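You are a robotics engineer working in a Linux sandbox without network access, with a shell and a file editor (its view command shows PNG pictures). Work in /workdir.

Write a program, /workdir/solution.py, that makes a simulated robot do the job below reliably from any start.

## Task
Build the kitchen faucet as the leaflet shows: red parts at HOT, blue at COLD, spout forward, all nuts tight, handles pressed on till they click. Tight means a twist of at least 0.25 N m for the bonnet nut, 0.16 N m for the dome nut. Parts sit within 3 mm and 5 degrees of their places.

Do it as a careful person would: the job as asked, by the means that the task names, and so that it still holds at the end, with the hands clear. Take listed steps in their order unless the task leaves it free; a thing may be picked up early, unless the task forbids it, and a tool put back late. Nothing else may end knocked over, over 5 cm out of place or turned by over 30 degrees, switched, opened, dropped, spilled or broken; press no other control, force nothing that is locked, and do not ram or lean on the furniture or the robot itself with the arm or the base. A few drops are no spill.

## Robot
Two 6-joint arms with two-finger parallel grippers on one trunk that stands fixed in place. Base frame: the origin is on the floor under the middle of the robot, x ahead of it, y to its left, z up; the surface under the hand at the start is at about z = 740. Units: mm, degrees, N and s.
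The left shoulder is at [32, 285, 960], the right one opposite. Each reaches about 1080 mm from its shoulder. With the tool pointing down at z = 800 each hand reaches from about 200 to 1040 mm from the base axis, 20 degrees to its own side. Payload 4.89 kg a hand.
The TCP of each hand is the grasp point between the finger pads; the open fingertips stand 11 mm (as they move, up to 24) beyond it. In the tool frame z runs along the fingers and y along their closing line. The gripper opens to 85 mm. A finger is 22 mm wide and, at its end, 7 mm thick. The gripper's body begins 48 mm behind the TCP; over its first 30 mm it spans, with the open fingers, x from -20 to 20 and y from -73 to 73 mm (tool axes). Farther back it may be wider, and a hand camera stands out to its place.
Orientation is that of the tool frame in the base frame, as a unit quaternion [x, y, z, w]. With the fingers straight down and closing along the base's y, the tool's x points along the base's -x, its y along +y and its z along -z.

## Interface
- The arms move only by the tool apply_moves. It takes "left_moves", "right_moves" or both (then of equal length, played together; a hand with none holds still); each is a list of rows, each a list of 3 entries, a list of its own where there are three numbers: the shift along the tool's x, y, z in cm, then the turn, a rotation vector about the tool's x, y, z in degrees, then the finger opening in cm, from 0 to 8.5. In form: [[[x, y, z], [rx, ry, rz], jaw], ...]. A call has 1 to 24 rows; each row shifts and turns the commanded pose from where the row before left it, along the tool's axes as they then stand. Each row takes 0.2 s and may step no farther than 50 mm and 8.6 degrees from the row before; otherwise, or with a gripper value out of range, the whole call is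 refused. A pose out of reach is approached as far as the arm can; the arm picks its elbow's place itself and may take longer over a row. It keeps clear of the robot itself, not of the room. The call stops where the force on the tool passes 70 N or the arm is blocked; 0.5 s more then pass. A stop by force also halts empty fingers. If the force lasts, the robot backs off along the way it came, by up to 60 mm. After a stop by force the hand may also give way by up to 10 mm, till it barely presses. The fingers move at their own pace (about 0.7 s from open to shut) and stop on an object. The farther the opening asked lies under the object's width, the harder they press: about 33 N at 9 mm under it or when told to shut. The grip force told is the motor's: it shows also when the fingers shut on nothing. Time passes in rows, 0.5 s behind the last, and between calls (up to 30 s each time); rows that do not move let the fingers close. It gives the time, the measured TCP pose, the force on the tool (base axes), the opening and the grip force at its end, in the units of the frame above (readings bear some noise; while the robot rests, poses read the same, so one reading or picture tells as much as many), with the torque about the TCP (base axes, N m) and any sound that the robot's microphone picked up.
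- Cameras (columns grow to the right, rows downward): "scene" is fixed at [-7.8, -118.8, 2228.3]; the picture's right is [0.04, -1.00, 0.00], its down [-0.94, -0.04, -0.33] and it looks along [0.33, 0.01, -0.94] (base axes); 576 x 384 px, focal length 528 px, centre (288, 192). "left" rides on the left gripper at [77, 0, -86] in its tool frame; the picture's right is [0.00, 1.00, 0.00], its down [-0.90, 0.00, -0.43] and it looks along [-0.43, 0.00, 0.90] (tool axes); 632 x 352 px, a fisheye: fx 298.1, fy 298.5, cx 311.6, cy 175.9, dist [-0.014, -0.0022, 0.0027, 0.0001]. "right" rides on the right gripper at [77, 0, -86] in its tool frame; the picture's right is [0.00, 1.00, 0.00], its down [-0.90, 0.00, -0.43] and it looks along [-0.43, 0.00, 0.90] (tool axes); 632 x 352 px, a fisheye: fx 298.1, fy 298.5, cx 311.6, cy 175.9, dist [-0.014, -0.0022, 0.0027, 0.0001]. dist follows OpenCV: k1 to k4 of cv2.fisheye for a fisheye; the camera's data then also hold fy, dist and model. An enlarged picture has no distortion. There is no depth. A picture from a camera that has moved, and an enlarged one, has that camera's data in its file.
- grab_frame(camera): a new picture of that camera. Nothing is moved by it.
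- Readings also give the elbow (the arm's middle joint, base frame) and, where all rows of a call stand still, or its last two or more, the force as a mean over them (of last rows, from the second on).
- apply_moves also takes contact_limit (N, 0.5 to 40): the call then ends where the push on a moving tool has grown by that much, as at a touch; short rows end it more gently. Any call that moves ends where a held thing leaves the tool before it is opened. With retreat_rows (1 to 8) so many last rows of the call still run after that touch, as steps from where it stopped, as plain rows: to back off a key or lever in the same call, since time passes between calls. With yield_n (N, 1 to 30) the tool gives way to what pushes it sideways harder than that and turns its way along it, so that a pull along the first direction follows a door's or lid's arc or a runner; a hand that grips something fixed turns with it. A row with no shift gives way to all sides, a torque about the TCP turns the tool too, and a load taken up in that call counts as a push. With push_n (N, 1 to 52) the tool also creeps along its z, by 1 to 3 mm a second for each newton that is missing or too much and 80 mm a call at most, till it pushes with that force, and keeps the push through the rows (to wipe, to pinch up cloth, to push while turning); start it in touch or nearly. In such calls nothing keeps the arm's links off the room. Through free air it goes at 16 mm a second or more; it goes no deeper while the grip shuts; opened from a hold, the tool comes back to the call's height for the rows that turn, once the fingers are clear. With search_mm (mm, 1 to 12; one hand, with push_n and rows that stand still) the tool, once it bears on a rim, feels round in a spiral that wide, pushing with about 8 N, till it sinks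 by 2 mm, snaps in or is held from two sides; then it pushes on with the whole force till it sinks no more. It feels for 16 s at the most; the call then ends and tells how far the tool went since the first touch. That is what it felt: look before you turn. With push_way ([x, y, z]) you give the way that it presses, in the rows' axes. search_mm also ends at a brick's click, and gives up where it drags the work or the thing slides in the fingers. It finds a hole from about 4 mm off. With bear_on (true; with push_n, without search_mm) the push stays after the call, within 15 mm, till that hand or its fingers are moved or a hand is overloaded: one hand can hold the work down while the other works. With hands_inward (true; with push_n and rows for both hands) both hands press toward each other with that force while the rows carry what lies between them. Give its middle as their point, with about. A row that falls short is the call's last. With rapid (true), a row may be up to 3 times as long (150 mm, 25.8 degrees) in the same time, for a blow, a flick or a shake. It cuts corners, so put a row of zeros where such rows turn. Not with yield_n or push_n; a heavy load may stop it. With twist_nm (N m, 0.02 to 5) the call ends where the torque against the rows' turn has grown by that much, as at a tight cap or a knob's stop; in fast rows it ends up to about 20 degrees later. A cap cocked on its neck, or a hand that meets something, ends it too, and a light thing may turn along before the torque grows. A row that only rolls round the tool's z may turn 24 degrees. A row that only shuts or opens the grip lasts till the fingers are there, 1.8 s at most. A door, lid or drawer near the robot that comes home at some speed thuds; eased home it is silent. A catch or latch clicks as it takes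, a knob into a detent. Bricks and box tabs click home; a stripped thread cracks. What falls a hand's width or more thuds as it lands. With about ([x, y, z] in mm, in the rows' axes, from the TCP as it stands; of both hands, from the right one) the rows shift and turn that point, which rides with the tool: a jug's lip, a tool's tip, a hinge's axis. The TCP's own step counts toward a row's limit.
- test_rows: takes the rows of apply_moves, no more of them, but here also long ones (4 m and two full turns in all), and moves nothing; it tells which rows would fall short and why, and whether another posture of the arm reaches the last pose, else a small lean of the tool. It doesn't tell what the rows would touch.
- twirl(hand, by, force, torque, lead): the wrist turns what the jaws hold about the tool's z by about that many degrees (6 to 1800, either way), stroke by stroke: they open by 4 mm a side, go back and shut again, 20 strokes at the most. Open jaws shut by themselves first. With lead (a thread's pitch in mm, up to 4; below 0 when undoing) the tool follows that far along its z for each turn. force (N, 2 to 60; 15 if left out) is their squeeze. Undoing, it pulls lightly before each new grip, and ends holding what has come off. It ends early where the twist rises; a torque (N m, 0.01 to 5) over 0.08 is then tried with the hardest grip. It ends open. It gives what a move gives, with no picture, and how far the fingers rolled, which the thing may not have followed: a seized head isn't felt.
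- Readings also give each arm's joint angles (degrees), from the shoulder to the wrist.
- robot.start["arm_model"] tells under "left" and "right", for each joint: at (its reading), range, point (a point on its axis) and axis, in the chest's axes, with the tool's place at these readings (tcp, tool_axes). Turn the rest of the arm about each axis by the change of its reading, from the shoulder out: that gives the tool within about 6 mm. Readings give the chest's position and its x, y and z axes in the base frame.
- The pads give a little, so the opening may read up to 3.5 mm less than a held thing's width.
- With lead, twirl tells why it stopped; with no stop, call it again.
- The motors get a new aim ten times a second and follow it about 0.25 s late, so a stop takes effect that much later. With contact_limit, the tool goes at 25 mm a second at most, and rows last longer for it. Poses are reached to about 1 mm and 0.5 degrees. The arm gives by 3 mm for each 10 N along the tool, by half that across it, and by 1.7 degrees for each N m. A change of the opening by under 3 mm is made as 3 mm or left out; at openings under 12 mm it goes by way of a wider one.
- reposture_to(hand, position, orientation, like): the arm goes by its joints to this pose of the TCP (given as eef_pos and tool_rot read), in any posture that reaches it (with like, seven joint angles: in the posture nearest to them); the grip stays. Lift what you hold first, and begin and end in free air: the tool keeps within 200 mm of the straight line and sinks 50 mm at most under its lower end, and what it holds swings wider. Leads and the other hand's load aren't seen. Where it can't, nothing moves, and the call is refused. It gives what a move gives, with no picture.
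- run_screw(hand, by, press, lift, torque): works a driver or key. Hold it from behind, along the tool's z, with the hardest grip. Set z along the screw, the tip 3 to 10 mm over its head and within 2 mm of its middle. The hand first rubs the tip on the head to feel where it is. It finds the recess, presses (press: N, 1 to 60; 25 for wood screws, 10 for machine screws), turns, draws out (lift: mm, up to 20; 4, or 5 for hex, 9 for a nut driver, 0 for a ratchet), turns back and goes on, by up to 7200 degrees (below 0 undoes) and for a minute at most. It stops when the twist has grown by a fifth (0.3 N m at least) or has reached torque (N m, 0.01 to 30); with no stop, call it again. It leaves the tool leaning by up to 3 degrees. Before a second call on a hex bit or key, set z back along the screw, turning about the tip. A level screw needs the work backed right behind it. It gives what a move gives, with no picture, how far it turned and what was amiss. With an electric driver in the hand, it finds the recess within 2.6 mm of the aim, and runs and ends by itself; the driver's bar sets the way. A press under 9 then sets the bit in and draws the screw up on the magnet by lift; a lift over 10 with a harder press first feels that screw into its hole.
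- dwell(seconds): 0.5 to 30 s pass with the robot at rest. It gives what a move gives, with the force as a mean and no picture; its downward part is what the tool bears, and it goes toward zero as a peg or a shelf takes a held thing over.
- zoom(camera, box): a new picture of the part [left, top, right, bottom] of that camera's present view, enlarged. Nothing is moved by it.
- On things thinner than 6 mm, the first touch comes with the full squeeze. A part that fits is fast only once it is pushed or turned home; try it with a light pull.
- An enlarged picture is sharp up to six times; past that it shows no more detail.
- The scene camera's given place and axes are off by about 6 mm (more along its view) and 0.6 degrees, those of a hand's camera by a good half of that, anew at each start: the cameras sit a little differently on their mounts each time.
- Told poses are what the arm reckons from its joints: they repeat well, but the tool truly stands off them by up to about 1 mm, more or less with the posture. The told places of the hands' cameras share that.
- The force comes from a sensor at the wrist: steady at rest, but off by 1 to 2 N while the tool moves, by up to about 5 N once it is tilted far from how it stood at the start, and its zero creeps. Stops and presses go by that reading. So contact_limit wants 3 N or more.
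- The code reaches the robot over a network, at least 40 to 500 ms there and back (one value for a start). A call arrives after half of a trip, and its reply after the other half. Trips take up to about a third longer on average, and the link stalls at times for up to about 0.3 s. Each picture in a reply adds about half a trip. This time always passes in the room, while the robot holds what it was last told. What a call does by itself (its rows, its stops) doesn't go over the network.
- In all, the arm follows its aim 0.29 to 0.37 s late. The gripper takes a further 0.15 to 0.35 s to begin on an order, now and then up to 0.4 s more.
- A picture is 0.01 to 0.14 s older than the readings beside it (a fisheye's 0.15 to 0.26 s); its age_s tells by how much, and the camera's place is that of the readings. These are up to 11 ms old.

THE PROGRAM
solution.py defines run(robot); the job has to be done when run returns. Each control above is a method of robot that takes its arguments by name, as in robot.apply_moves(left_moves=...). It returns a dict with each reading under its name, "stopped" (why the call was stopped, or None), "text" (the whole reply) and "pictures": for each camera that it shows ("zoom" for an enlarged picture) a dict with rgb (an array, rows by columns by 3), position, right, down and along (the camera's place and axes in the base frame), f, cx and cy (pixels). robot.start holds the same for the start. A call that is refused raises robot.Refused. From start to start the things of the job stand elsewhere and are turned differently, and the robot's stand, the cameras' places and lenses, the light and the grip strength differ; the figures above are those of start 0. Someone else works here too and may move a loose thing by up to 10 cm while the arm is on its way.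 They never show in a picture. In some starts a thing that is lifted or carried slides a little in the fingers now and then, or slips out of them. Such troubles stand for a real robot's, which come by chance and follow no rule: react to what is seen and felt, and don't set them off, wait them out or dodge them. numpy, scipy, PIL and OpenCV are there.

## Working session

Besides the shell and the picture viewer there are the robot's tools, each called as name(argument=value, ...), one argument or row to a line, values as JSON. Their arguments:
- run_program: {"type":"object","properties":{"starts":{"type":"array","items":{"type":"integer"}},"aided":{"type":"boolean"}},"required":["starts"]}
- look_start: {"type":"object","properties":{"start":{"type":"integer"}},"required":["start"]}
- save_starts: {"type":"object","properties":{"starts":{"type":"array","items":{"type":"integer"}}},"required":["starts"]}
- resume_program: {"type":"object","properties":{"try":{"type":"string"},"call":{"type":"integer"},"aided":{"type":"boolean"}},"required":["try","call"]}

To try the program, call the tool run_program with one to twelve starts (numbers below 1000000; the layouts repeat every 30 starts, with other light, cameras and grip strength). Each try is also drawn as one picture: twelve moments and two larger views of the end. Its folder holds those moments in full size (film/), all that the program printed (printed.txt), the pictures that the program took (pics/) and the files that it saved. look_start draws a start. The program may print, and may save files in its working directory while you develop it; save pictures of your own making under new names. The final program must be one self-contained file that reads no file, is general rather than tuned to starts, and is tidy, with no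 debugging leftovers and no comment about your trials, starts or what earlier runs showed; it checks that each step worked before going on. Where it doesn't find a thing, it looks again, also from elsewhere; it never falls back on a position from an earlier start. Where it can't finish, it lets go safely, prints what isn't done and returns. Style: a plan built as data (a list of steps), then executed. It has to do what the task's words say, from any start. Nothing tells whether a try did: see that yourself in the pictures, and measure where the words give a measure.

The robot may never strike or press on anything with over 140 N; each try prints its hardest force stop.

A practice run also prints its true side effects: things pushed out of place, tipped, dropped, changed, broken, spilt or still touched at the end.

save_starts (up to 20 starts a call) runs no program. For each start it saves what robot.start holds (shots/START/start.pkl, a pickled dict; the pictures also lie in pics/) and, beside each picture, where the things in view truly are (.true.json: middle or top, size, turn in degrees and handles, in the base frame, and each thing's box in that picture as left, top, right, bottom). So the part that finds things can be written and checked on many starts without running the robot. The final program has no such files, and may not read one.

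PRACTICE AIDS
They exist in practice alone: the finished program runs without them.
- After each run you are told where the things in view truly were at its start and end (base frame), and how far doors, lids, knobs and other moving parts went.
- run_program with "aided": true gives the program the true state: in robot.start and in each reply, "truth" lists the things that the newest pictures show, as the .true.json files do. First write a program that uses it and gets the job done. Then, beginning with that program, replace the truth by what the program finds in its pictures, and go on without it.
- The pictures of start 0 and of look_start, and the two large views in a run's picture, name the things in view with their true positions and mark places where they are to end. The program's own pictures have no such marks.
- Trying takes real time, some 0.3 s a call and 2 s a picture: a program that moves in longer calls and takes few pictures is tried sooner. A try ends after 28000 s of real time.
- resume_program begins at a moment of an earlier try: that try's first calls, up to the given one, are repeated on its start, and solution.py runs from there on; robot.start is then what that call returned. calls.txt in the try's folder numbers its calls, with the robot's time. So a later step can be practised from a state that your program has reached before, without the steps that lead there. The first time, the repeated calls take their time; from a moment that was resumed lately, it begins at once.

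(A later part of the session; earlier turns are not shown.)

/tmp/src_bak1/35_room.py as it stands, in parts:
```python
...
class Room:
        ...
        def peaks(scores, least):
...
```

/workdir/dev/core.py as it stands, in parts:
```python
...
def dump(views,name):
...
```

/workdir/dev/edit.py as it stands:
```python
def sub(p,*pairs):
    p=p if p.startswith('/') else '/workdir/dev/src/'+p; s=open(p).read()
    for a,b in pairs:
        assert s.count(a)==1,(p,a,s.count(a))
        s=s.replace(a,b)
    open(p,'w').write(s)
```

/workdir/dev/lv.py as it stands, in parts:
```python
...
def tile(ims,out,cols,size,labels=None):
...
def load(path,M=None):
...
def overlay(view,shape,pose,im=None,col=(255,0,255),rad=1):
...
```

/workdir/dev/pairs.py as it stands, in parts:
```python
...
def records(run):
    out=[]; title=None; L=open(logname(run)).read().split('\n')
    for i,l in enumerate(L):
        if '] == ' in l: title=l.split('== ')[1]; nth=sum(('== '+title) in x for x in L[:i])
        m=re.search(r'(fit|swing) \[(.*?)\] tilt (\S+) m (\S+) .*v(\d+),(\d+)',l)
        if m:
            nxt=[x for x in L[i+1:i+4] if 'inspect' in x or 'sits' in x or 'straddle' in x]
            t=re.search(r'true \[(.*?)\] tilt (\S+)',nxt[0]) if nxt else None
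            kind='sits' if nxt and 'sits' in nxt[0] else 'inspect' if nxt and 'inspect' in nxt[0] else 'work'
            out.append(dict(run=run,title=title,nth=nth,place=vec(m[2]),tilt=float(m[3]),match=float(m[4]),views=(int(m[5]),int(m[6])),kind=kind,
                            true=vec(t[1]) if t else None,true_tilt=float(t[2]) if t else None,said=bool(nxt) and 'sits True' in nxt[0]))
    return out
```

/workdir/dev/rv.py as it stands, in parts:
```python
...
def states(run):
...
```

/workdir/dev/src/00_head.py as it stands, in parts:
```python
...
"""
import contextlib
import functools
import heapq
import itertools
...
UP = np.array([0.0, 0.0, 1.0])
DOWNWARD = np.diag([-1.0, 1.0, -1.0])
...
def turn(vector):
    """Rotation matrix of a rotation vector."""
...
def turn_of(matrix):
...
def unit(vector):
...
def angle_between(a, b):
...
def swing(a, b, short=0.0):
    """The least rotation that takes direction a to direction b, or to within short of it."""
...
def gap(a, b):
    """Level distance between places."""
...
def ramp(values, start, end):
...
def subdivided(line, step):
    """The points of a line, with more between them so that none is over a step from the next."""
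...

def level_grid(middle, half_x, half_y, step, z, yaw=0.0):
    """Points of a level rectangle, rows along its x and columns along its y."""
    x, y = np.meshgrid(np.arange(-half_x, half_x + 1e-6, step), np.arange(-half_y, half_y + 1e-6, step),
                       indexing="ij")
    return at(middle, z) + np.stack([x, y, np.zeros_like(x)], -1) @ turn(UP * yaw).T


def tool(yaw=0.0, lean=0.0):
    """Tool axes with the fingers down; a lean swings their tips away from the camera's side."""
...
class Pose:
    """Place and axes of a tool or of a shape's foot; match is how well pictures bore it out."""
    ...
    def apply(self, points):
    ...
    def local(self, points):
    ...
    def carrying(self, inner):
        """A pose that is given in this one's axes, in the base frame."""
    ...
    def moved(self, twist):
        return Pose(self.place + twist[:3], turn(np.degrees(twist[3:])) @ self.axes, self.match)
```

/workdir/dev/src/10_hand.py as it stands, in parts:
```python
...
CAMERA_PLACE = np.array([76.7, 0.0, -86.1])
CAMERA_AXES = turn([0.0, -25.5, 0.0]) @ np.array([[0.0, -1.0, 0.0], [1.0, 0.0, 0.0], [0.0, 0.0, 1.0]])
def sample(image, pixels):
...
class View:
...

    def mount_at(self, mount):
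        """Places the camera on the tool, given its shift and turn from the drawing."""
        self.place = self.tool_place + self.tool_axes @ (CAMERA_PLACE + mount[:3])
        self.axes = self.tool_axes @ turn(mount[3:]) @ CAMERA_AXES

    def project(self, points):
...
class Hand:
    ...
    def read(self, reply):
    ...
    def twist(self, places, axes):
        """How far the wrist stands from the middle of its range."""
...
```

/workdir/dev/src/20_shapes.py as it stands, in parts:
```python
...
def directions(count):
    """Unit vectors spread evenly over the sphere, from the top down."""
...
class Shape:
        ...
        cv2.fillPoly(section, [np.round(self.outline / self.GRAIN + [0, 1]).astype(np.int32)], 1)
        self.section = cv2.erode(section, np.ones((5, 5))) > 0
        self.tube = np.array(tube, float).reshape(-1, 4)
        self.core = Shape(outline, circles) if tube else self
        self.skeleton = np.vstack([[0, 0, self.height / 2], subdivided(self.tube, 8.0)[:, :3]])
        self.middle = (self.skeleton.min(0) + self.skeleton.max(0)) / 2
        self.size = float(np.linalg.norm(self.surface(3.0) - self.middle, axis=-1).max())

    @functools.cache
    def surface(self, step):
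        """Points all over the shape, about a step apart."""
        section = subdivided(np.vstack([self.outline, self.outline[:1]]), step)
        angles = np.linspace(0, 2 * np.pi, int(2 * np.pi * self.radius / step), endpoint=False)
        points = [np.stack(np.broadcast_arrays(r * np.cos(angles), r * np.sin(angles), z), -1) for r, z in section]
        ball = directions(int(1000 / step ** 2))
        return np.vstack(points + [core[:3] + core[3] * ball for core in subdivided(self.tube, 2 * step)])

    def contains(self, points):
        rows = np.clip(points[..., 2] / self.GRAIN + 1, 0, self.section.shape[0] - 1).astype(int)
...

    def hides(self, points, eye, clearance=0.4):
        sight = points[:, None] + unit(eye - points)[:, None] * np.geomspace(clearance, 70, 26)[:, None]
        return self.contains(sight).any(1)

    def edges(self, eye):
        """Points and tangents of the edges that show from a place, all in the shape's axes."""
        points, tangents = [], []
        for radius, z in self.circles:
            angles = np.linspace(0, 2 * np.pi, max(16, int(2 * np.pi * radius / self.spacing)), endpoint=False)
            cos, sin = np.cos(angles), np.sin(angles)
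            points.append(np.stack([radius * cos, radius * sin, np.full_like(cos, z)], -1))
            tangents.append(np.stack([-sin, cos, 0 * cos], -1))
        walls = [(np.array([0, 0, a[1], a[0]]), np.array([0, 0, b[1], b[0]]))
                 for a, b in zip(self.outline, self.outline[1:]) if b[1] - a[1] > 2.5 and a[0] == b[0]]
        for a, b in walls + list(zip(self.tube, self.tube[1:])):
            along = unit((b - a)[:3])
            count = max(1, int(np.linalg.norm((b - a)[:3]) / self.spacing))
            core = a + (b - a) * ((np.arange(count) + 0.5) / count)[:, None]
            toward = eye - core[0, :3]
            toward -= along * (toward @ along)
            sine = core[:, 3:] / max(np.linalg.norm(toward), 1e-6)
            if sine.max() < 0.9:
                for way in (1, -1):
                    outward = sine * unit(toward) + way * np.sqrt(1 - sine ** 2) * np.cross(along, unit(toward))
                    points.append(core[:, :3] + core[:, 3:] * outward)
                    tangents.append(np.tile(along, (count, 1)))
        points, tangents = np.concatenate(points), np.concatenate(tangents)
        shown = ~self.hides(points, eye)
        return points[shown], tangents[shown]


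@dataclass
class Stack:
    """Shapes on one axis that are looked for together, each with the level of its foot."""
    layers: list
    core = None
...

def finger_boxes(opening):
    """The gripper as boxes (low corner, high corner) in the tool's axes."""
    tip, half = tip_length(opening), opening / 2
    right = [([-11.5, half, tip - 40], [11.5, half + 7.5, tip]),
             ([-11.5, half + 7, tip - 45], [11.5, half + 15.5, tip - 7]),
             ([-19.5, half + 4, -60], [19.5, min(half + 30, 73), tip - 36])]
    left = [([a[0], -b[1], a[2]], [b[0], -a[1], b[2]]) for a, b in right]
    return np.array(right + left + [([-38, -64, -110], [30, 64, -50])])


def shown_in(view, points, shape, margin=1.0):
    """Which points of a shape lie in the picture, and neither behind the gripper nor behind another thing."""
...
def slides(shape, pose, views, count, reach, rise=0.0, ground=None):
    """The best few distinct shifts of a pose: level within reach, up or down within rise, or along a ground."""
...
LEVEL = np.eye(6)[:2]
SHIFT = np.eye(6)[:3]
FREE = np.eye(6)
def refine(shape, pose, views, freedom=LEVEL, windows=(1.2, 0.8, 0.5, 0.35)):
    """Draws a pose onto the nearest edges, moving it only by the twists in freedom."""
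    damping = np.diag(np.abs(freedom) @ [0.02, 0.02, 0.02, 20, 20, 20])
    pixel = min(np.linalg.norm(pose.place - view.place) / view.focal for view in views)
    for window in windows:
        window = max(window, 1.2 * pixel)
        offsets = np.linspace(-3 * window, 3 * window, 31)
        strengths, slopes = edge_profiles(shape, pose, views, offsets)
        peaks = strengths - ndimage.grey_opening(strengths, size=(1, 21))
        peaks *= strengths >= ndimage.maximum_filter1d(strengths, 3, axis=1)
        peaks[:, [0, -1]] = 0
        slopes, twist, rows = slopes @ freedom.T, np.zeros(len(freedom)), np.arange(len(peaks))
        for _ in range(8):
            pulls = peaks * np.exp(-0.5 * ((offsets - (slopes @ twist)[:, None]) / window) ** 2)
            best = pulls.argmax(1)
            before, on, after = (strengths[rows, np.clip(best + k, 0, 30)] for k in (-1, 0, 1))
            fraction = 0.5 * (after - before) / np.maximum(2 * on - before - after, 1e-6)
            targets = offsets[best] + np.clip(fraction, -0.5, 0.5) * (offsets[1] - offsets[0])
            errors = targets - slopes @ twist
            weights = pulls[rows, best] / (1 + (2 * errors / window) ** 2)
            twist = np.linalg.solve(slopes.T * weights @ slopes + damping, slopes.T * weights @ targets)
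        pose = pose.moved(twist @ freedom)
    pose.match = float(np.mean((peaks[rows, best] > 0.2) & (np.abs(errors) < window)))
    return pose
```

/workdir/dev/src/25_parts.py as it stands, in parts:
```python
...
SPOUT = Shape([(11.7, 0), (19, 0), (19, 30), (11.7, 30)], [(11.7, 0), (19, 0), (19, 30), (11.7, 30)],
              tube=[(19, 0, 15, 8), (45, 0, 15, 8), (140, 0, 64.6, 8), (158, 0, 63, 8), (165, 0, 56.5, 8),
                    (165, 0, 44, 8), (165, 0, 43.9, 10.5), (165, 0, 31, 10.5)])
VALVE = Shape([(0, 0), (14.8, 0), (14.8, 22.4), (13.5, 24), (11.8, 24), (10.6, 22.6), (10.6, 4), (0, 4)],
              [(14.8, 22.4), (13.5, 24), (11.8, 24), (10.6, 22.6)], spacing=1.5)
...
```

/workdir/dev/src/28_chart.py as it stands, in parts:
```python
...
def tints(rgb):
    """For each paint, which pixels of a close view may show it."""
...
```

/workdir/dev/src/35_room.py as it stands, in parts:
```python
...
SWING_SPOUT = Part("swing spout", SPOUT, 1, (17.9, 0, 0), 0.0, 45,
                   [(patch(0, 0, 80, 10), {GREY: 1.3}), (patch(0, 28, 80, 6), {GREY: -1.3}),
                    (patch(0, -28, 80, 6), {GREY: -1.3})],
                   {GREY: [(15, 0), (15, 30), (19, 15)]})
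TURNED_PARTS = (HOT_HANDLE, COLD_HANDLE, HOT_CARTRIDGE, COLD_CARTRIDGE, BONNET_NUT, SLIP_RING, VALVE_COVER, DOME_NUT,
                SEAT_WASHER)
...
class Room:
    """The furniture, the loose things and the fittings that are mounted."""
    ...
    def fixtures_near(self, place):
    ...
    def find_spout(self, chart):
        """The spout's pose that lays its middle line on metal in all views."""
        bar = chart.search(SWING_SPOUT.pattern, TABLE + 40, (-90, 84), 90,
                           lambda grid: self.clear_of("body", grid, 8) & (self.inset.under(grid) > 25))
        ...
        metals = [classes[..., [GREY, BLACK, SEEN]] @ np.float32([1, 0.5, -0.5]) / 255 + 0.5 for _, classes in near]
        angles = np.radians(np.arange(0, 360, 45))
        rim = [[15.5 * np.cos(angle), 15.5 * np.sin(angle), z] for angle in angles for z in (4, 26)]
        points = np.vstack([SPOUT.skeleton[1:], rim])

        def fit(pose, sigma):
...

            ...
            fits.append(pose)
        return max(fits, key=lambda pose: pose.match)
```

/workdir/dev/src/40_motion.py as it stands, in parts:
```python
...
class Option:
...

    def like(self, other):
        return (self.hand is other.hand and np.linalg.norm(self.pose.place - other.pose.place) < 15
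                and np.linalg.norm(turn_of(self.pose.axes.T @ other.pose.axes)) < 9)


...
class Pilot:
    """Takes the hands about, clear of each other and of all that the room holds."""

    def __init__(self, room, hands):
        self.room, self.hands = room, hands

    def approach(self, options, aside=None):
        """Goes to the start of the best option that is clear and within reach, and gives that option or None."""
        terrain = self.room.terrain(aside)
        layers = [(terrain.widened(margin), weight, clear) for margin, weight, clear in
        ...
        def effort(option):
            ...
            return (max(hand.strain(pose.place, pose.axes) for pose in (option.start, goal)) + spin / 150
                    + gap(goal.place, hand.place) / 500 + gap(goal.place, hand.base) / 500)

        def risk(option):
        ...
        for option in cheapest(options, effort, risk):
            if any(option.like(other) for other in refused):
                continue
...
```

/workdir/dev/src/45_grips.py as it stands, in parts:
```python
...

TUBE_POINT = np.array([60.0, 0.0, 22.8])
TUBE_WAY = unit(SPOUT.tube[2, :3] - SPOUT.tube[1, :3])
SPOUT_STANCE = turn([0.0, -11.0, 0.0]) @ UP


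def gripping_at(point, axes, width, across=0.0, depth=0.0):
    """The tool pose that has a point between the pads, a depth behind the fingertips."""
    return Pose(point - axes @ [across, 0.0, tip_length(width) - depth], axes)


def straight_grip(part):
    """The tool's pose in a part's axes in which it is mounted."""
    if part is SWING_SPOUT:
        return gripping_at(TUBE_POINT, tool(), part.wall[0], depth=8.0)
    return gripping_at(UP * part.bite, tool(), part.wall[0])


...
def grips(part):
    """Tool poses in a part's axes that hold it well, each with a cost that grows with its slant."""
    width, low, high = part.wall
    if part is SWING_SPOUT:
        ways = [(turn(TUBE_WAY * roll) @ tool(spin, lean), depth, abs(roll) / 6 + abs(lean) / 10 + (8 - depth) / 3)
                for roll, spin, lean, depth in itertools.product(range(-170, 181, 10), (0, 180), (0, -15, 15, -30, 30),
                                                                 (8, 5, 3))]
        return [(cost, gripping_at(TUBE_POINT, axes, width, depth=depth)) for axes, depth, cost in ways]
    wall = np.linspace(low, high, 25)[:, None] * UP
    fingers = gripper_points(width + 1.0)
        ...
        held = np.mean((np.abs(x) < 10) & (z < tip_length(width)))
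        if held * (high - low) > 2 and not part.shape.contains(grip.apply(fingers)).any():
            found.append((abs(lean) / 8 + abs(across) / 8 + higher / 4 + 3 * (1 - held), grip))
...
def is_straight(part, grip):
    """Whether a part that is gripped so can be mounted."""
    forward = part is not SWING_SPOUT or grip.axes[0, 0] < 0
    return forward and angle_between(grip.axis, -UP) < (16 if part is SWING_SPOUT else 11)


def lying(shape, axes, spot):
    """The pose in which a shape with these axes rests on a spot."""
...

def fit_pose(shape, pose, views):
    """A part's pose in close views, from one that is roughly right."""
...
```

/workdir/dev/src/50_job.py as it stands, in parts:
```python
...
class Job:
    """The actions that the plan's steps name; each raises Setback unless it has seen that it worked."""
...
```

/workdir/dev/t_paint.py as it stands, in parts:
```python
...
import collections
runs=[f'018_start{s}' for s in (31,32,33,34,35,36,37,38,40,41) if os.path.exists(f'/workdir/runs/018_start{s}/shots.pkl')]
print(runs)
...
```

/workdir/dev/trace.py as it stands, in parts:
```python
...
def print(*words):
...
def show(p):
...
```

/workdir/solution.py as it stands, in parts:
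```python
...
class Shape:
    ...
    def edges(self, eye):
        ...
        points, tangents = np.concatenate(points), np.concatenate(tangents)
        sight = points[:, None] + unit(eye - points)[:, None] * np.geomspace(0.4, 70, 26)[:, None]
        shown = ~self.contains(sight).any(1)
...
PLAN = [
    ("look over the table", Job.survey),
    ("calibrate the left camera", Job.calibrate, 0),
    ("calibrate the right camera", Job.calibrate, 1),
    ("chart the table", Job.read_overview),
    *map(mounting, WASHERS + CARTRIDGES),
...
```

```bash
cd /workdir; python3 - <<'E'
import sys; sys.path.insert(0,'dev')
from edit import sub
sub('00_head.py',
('import contextlib\n','import contextlib\nimport copy\n'),
('''def level_grid(''','''def circle_points(circles, count):
    """Points round circles (radius, height) about the z axis."""
    angles = np.linspace(0, 2 * np.pi, count, endpoint=False)
    return np.vstack([np.stack(np.broadcast_arrays(r * np.cos(angles), r * np.sin(angles), z), -1) for r, z in circles])


def level_grid('''),
('''        return Pose(self.place + twist[:3], turn(np.degrees(twist[3:])) @ self.axes, self.match)
''','''        return Pose(self.place + twist[:3], turn(np.degrees(twist[3:])) @ self.axes, self.match)


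def best_of(poses):
    return max(poses, key=lambda pose: pose.match)
'''))
sub('10_hand.py',
('''    def mount_at(self, mount):''','''    def in_hues(self):
        """The same view without light and shade, so that only borders between colours show."""
        view, rgb = copy.copy(self), self.rgb + np.float32(12)
        view.rgb = 200 * rgb / rgb.max(-1, keepdims=True)
        return view

    def mount_at(self, mount):'''))
s=open('dev/src/20_shapes.py').read()
a=s.index('\n\n@dataclass\nclass Stack'); b=s.index('\n\ndef finger_boxes')
open('dev/src/20_shapes.py','w').write(s[:a]+s[b:])
sub('20_shapes.py',
('''        angles = np.linspace(0, 2 * np.pi, int(2 * np.pi * self.radius / step), endpoint=False)
        points = [np.stack(np.broadcast_arrays(r * np.cos(angles), r * np.sin(angles), z), -1) for r, z in section]
        ball = directions(int(1000 / step ** 2))
        return np.vstack(points + [core[:3] + core[3] * ball for core in subdivided(self.tube, 2 * step)])
''','''        ball = directions(int(1000 / step ** 2))
        return np.vstack([circle_points(section, int(2 * np.pi * self.radius / step))]
                         + [core[:3] + core[3] * ball for core in subdivided(self.tube, 2 * step)])
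'''),
('def hides(self, points, eye, clearance=0.4):','def hides(self, points, eye):'),
('np.geomspace(clearance, 70, 26)','np.geomspace(0.4, 70, 26)'),
('''        points, tangents = [], []
        for radius, z in self.circles:
            angles = np.linspace(0, 2 * np.pi, max(16, int(2 * np.pi * radius / self.spacing)), endpoint=False)
            cos, sin = np.cos(angles), np.sin(angles)
            points.append(np.stack([radius * cos, radius * sin, np.full_like(cos, z)], -1))
            tangents.append(np.stack([-sin, cos, 0 * cos], -1))
''','''        points = [circle_points([(r, z)], max(16, int(2 * np.pi * r / self.spacing))) for r, z in self.circles]
        tangents = [unit(np.cross(UP, circle)) for circle in points]
'''),
('''    pose.match = float(np.mean((peaks[rows, best] > 0.2) & (np.abs(errors) < window)))
    return pose
''','''    pose.match = float(np.mean((peaks[rows, best] > 0.2) & (np.abs(errors) < window)))
    return pose


def seek(shape, pose, views, reach, rise=0.0, freedom=LEVEL, windows=(1.2, 0.8, 0.5, 0.35)):
    """The best fit of a shape within reach of a pose."""
    return best_of(refine(shape, guess, views, freedom, windows) for guess in slides(shape, pose, views, 3, reach, rise))
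'''))
sub('35_room.py',
('''        angles = np.radians(np.arange(0, 360, 45))
        rim = [[15.5 * np.cos(angle), 15.5 * np.sin(angle), z] for angle in angles for z in (4, 26)]
        points = np.vstack([SPOUT.skeleton[1:], rim])
''','''        points = np.vstack([SPOUT.skeleton[1:], circle_points([(15.5, 4), (15.5, 26)], 8)])
'''),
('        return max(fits, key=lambda pose: pose.match)','        return best_of(fits)'))
sub('40_motion.py',
('''    def like(self, other):
        return (self.hand is other.hand and np.linalg.norm(self.pose.place - other.pose.place) < 15
                and np.linalg.norm(turn_of(self.pose.axes.T @ other.pose.axes)) < 9)
''','''    def like(self, other, angle):
        return (np.linalg.norm(self.pose.place - other.pose.place) < 15
                and np.linalg.norm(turn_of(self.pose.axes.T @ other.pose.axes)) < angle)
'''),
('''    """Takes the hands about, clear of each other and of all that the room holds."""

    def __init__(self, room, hands):
        self.room, self.hands = room, hands
''','''    """Takes the hands about, clear of each other and of all that the room holds.

    tried: grips that were tried before; where a thing still lies there, other ones are preferred.
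    """

    def __init__(self, room, hands):
        self.room, self.hands, self.tried = room, hands, []
'''),
('''                    + gap(goal.place, hand.place) / 500 + gap(goal.place, hand.base) / 500)''',
'''                    + gap(goal.place, hand.place) / 500 + gap(goal.place, hand.base) / 500
                    + 4 * sum(option.like(other, 32) for other in self.tried))'''),
('if any(option.like(other) for other in refused):','if any(option.hand is other.hand and option.like(other, 9) for other in refused):'))

s=open('dev/src/45_grips.py').read()
a=s.index('def fit_pose(')
s=s[:a]+'''def judged(part, pose, views):
    """A pose whose match is lessened where the part's paint is not borne out."""
    shares = []
    for paint, circles in part.paint.items():
        points, hits = circle_points(circles, 24), []
        placed = pose.apply(points)
        for view in views:
            shown = ~part.shape.core.hides(points, pose.local(view.place)) & shown_in(view, placed, part.shape)
            hits.extend(tints(sample(view.rgb, view.project(placed[None])))[paint][0, shown])
        if len(hits) > 8:
            shares.append(np.mean(hits))
    return Pose(pose.place, pose.axes, pose.match * float(ramp(min(shares, default=0.0), 0.3, 0.7)))


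def by_hub(pose, views):
    """The spout's pose with the match of its hub, whose edges show better than those of the shiny tube."""
    return Pose(pose.place, pose.axes, refine(SPOUT.core, pose, views, SHIFT, (0.8, 0.5)).match)


def fit_pose(part, pose, views):
    """A part's pose in close views, from one that is roughly right."""
    shape = part.shape
    if part is SWING_SPOUT:
        guesses = [Pose(pose.apply(SPOUT.middle - turn([roll, 0, 0]) @ SPOUT.middle), pose.axes @ turn([roll, 0, 0]))
                   for roll in (0, -15, 15, -30, 30)]
        return by_hub(best_of(seek(shape, guess, views, 10, 8, FREE, (4, 3, 2, 1.2, 0.8, 0.5)) for guess in guesses), views)
    return judged(part, squared(shape, seek(shape, pose, views, 8, 4, FREE), views), views)


def squared(shape, pose, views):
    """A turned part's pose, made upright if it nearly is."""
    return refine(shape, Pose(pose.place), views, SHIFT) if pose.tilt < 3 else pose


def search_pose(part, spot, views, ground):
    """The pose of a turned part that lies or leans in any way near a spot."""
    shape = part.shape
    guesses = [judged(part, slides(shape, lying(shape, swing(UP, axis), spot), views, 1, 12, 0, ground)[0], views)
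               for axis in directions(130) if axis[2] > -0.1 or not part.reversible]
    guesses.sort(key=lambda guess: -guess.match)
    pose = best_of(judged(part, seek(shape, guess, views, 4, 6, FREE, (2, 1.5, 1.2, 0.8, 0.5, 0.35)), views)
                   for guess in guesses[:8])
    if part.reversible and pose.tilt > 90:
        pose = pose.carrying(Pose(UP * shape.height, DOWNWARD, pose.match))
    return judged(part, squared(shape, pose, views), views)


def fit_fixture(fixture, views):
    """The pose of a valve, cartridge or post, found by its colours among the grey things round it."""
    guesses = slides(fixture.shape, fixture.pose, [view.in_hues() for view in views], 6, 7)
    return best_of(refine(fixture.shape, guess, views, LEVEL, (0.8, 0.5, 0.35)) for guess in guesses)


def fit_swing(pose, views):
    """The pose of the spout on its post, however it is swung."""
    guess = best_of(slides(SPOUT, Pose(pose.place, turn(UP * yaw) @ pose.axes), views, 1, 1.6)[0]
                    for yaw in np.arange(-45, 46, 0.75))
    return refine(SPOUT, guess, views, FREE, (2, 1.2, 0.8, 0.5))


def is_sure(part, pose):
    return pose.match > (0.4 if part is SWING_SPOUT else 0.52)


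def holds_washer(valve, views):
    """Whether a valve's bore is dark, and its rim bright all round."""
    circles = valve.apply(circle_points([(r, VALVE.height) for r in (4, 6, 8, 12.6)], 24).reshape(4, -1, 3))
    reds = [sample(view.rgb, view.project(circles))[..., 0] for view in views]
    return all(np.median(red[:3]) < 0.35 * np.percentile(red[3], 15) for red in reds)
'''
open('dev/src/45_grips.py','w').write(s)
sub('45_grips.py',
('''TUBE_POINT = np.array([60.0, 0.0, 22.8])
TUBE_WAY = unit(SPOUT.tube[2, :3] - SPOUT.tube[1, :3])
SPOUT_STANCE = turn([0.0, -11.0, 0.0]) @ UP

''','''SPOUT_STANCE = turn([0.0, -11.0, 0.0]) @ UP


def tube_point(x):
    return np.array([x, 0.0, np.interp(x, SPOUT.tube[:3, 0], SPOUT.tube[:3, 2])])

'''),
('gripping_at(TUBE_POINT, tool(), part.wall[0], depth=8.0)','gripping_at(tube_point(60), tool(), part.wall[0], depth=8.0)'),
('''@functools.cache
def grips(part):''','''def spout_grips():
    """Grips on the spout's tube in which the hand's camera sees the hub."""
    for x, roll, spin, lean, depth in itertools.product((32, 60, 70, 85, 100, 115), range(-170, 181, 10), (0, 180),
                                                        (0, -15, 15, -30, 30), (8, 5, 3)):
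        axes = turn(unit(tube_point(x + 1) - tube_point(x)) * roll) @ tool(spin, lean)
        grip = gripping_at(tube_point(x), axes, SWING_SPOUT.wall[0], depth=depth)
        sights = grip.local(SPOUT.core.middle) + [[0, 0, 0], [0, 0, 40]] - CAMERA_PLACE
        if angle_between(sights, CAMERA_AXES[:, 2]).max() < 27:
            yield abs(x - 60) / 12 + abs(roll) / 6 + abs(lean) / 10 + (8 - depth) / 3, grip


@functools.cache
def grips(part):'''),
('''    width, low, high = part.wall
    if part is SWING_SPOUT:
        ways = [(turn(TUBE_WAY * roll) @ tool(spin, lean), depth, abs(roll) / 6 + abs(lean) / 10 + (8 - depth) / 3)
                for roll, spin, lean, depth in itertools.product(range(-170, 181, 10), (0, 180), (0, -15, 15, -30, 30),
                                                                 (8, 5, 3))]
        return [(cost, gripping_at(TUBE_POINT, axes, width, depth=depth)) for axes, depth, cost in ways]
''','''    if part is SWING_SPOUT:
        return list(spout_grips())
    width, low, high = part.wall
'''),
('if held * (high - low) > 2 and','if held * (high - low) > 3.4 and'),
('''    forward = part is not SWING_SPOUT or grip.axes[0, 0] < 0
    return forward and angle_between(grip.axis, -UP) < (16 if part is SWING_SPOUT else 11)
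''','''    if part is SWING_SPOUT:
        return grip.axes[0, 0] < 0 and grip.place[0] < 78 and angle_between(grip.axis, -UP) < 17
    return angle_between(grip.axis, -UP) < 11
'''))
E
cd dev; cat > t_fit.py <<'E'
from pairs import *
import collections,time
from multiprocessing import Pool
runs=[f'018_start{s}' for s in (31,32,33,34,35,36,37,38,40)]
R=[r for run in runs for r in records(run)]
ORDER=[s[2] for s in PLAN if s[1] is Job.mount]
def work(r):
    m=re.match(r'\w+ the (.*) at (\w+)',r['title'])
    if not m or r['true'] is None: return
    f=[f for f in ORDER if f.part.name==m[1] and f.seat==m[2]]
    f=f[-1] if r['nth']>=1 and len(f)>1 else f[0]
    part=f.part
    views=[view(r['run'],k) for k in r['views']]
    st=[s for s in states(r['run']) if s['call']<views[0].info['call']][-1]
    room=Room(); room.seats=st['seats']; room.mounted=ORDER[:ORDER.index(f)]
    point=views[0].info['point']
    for v in views: v.screens=room.fixtures_near(point)
    t=time.time()
    if part is SWING_SPOUT: return
    p=fit_pose(part,Pose(point-part.shape.middle),views); q=None
    if p.match<0.68: q=search_pose(part,point-part.shape.middle,views,None)
    b=best_of([p,q]) if q else p
    return dict(r,part=part.name,p=p,q=q,err=np.linalg.norm(b.apply(part.shape.middle)-r['true']),m=b.match,bt=b.tilt,t=time.time()-t)
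with Pool(2) as P: O=[o for o in P.map(work,R,8) if o]
pickle.dump(O,open('/tmp/fits.pkl','wb'))
D=collections.defaultdict(list)
for o in O:
    good=o['err']<3 and min(abs(o['bt']-o['true_tilt']),abs(180-o['bt']-o['true_tilt']) if 'ring' in o['part'] or 'wash' in o['part'] else 99)<8
    D[o['part'].split()[-1]+str(len(o['part'])) if 'nut' in o['part'] else o['part'].split()[-1],o['kind'],good].append(o)
for k,l in sorted(D.items()): print(k,len(l),np.percentile([o['m'] for o in l],[0,10,50,100]),'t',np.max([o['t'] for o in l]).round(1))
for k,l in sorted(D.items()):
    for o in l:
        if k[2] and o['m']<0.58 or not k[2] and o['m']>0.4: print(k,o['run'][-2:],o['views'],f"m {o['m']:.2f} err {o['err']:.1f} tilt {o['bt']:.0f} true {o['true_tilt']} p {o['p'].match:.2f}")
E
time python3 t_fit.py
```

```text
('cartridge', 'inspect', np.True_) 14 [0.66 0.69 0.73 0.76] t 3.9
('cartridge', 'sits', np.True_) 14 [0.58 0.66 0.77 0.84] t 4.5
('cover', 'inspect', np.True_) 19 [0.79 0.82 0.85 0.9 ] t 0.2
('cover', 'sits', np.False_) 5 [0.34 0.35 0.37 0.39] t 5.3
('cover', 'sits', np.True_) 14 [0.76 0.82 0.84 0.91] t 0.3
('handle', 'inspect', np.False_) 1 [0.06 0.06 0.06 0.06] t 4.3
('handle', 'inspect', np.True_) 24 [0.65 0.7  0.75 0.91] t 4.6
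('handle', 'sits', np.False_) 8 [0. 0. 0. 0.] t 5.6
('handle', 'sits', np.True_) 28 [0.61 0.64 0.68 0.72] t 5.6
('nut10', 'inspect', np.True_) 15 [0.68 0.69 0.78 0.82] t 0.2
('nut10', 'sits', np.False_) 1 [0.13 0.13 0.13 0.13] t 4.5
('nut10', 'sits', np.True_) 28 [0.66 0.7  0.78 0.87] t 4.5
('nut8', 'inspect', np.True_) 6 [0.88 0.88 0.9  0.95] t 0.2
('nut8', 'sits', np.False_) 5 [0.52 0.53 0.55 0.67] t 3.4
('ring', 'inspect', np.False_) 7 [0.3  0.32 0.6  0.94] t 3.2
('ring', 'inspect', np.True_) 21 [0.78 0.8  0.88 0.95] t 2.6
('ring', 'sits', np.False_) 15 [0.   0.   0.26 0.84] t 2.9
('ring', 'sits', np.True_) 13 [0.62 0.64 0.72 0.84] t 1.9
('washer', 'inspect', np.False_) 7 [0.07 0.08 0.14 0.78] t 2.4
('washer', 'inspect', np.True_) 26 [0.8  0.92 0.95 0.99] t 2.3
('washer', 'sits', np.False_) 14 [0.   0.   0.   0.68] t 2.1
('nut8', 'sits', np.False_) 40 (408, 409) m 0.67 err 280.5 tilt 20 true 0.0 p 0.31
('nut8', 'sits', np.False_) 40 (437, 438) m 0.57 err 293.6 tilt 76 true 0.0 p 0.23
('nut8', 'sits', np.False_) 40 (466, 467) m 0.53 err 290.5 tilt 86 true 0.0 p 0.35
('nut8', 'sits', np.False_) 40 (495, 496) m 0.55 err 277.2 tilt 18 true 0.0 p 0.34
('nut8', 'sits', np.False_) 40 (524, 525) m 0.52 err 289.1 tilt 85 true 0.0 p 0.37
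('ring', 'inspect', np.False_) 33 (337, 338) m 0.61 err 417.6 tilt 0 true 2.0 p 0.52
('ring', 'inspect', np.False_) 34 (357, 358) m 0.60 err 64.9 tilt 30 true 0.0 p 0.38
('ring', 'inspect', np.False_) 34 (374, 375) m 0.54 err 61.8 tilt 46 true 0.0 p 0.33
('ring', 'inspect', np.False_) 34 (391, 392) m 0.75 err 68.5 tilt 73 true 0.0 p 0.32
('ring', 'inspect', np.False_) 40 (317, 318) m 0.94 err 136.3 tilt 0 true 1.0 p 0.94
('ring', 'sits', np.False_) 33 (297, 298) m 0.69 err 43.7 tilt 68 true 2.0 p 0.27
('ring', 'sits', np.False_) 34 (355, 356) m 0.58 err 38.8 tilt 30 true 0.0 p 0.13
('ring', 'sits', np.False_) 34 (372, 373) m 0.67 err 46.4 tilt 82 true 0.0 p 0.14
('ring', 'sits', np.False_) 34 (389, 390) m 0.67 err 45.3 tilt 89 true 0.0 p 0.21
('ring', 'sits', np.False_) 40 (356, 357) m 0.84 err 42.5 tilt 29 true 2.0 p 0.55
('washer', 'inspect', np.False_) 35 (34, 35) m 0.69 err 1.2 tilt 11 true 0.0 p 0.69
('washer', 'inspect', np.False_) 37 (38, 39) m 0.78 err 1.7 tilt 18 true 34.0 p 0.78
('washer', 'sits', np.False_) 36 (53, 54) m 0.68 err 161.3 tilt 8 true 0.0 p 0.00
real	3m12.969s
user	6m16.531s
sys	0m2.286s
```

```bash
cd /workdir/dev; python3 - <<'E'
from rv import *
O=pickle.load(open('/tmp/fits.pkl','rb'))
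P={p.name:p for p in TURNED_PARTS}
ims=[];lab=[]
for r,k in (('40',408),('40',466),('33',297),('34',391),('40',356),('33',337),('35',34),('37',38),('36',53)):
    o=[o for o in O if o['run'][-2:]==r and o['views'][0]==k][0]
    b=best_of([o['p'],o['q']]) if o['q'] else o['p']
    print(r,k,b.place,b.tilt,o['true'])
    for j in o['views']:
        v=view(o['run'],j); ims.append(overlay(v,P[o['part']].shape,b,rad=2)); lab.append(f'{r} v{j}')
tile(ims,'/tmp/s.png',6,260,lab)
E
```

```text
40 408 [548.27  12.96 812.57] 19.603533980267198 [473. 277. 751.]
40 466 [534.38  -7.53 851.61] 86.39854909092898 [449. 263. 751.]
33 297 [521.26 -68.61 829.51] 68.06409817737993 [516. -50. 792.]
34 391 [594.81 -49.44 856.97] 73.14474814349879 [597. -31. 792.]
40 356 [547.61  12.62 832.39] 28.85991391581706 [546.  17. 792.]
33 337 [437.9  358.38 751.04] 0.0 [516. -50. 792.]
35 34 [287.13 171.44 740.28] 10.704651533168471 [288. 172. 743.]
37 38 [299.54 219.48 743.66] 18.41748493128427 [299. 221. 748.]
36 53 [711.15 -98.13 786.05] 7.588451752610998 [ 752. -247.  743.]
```

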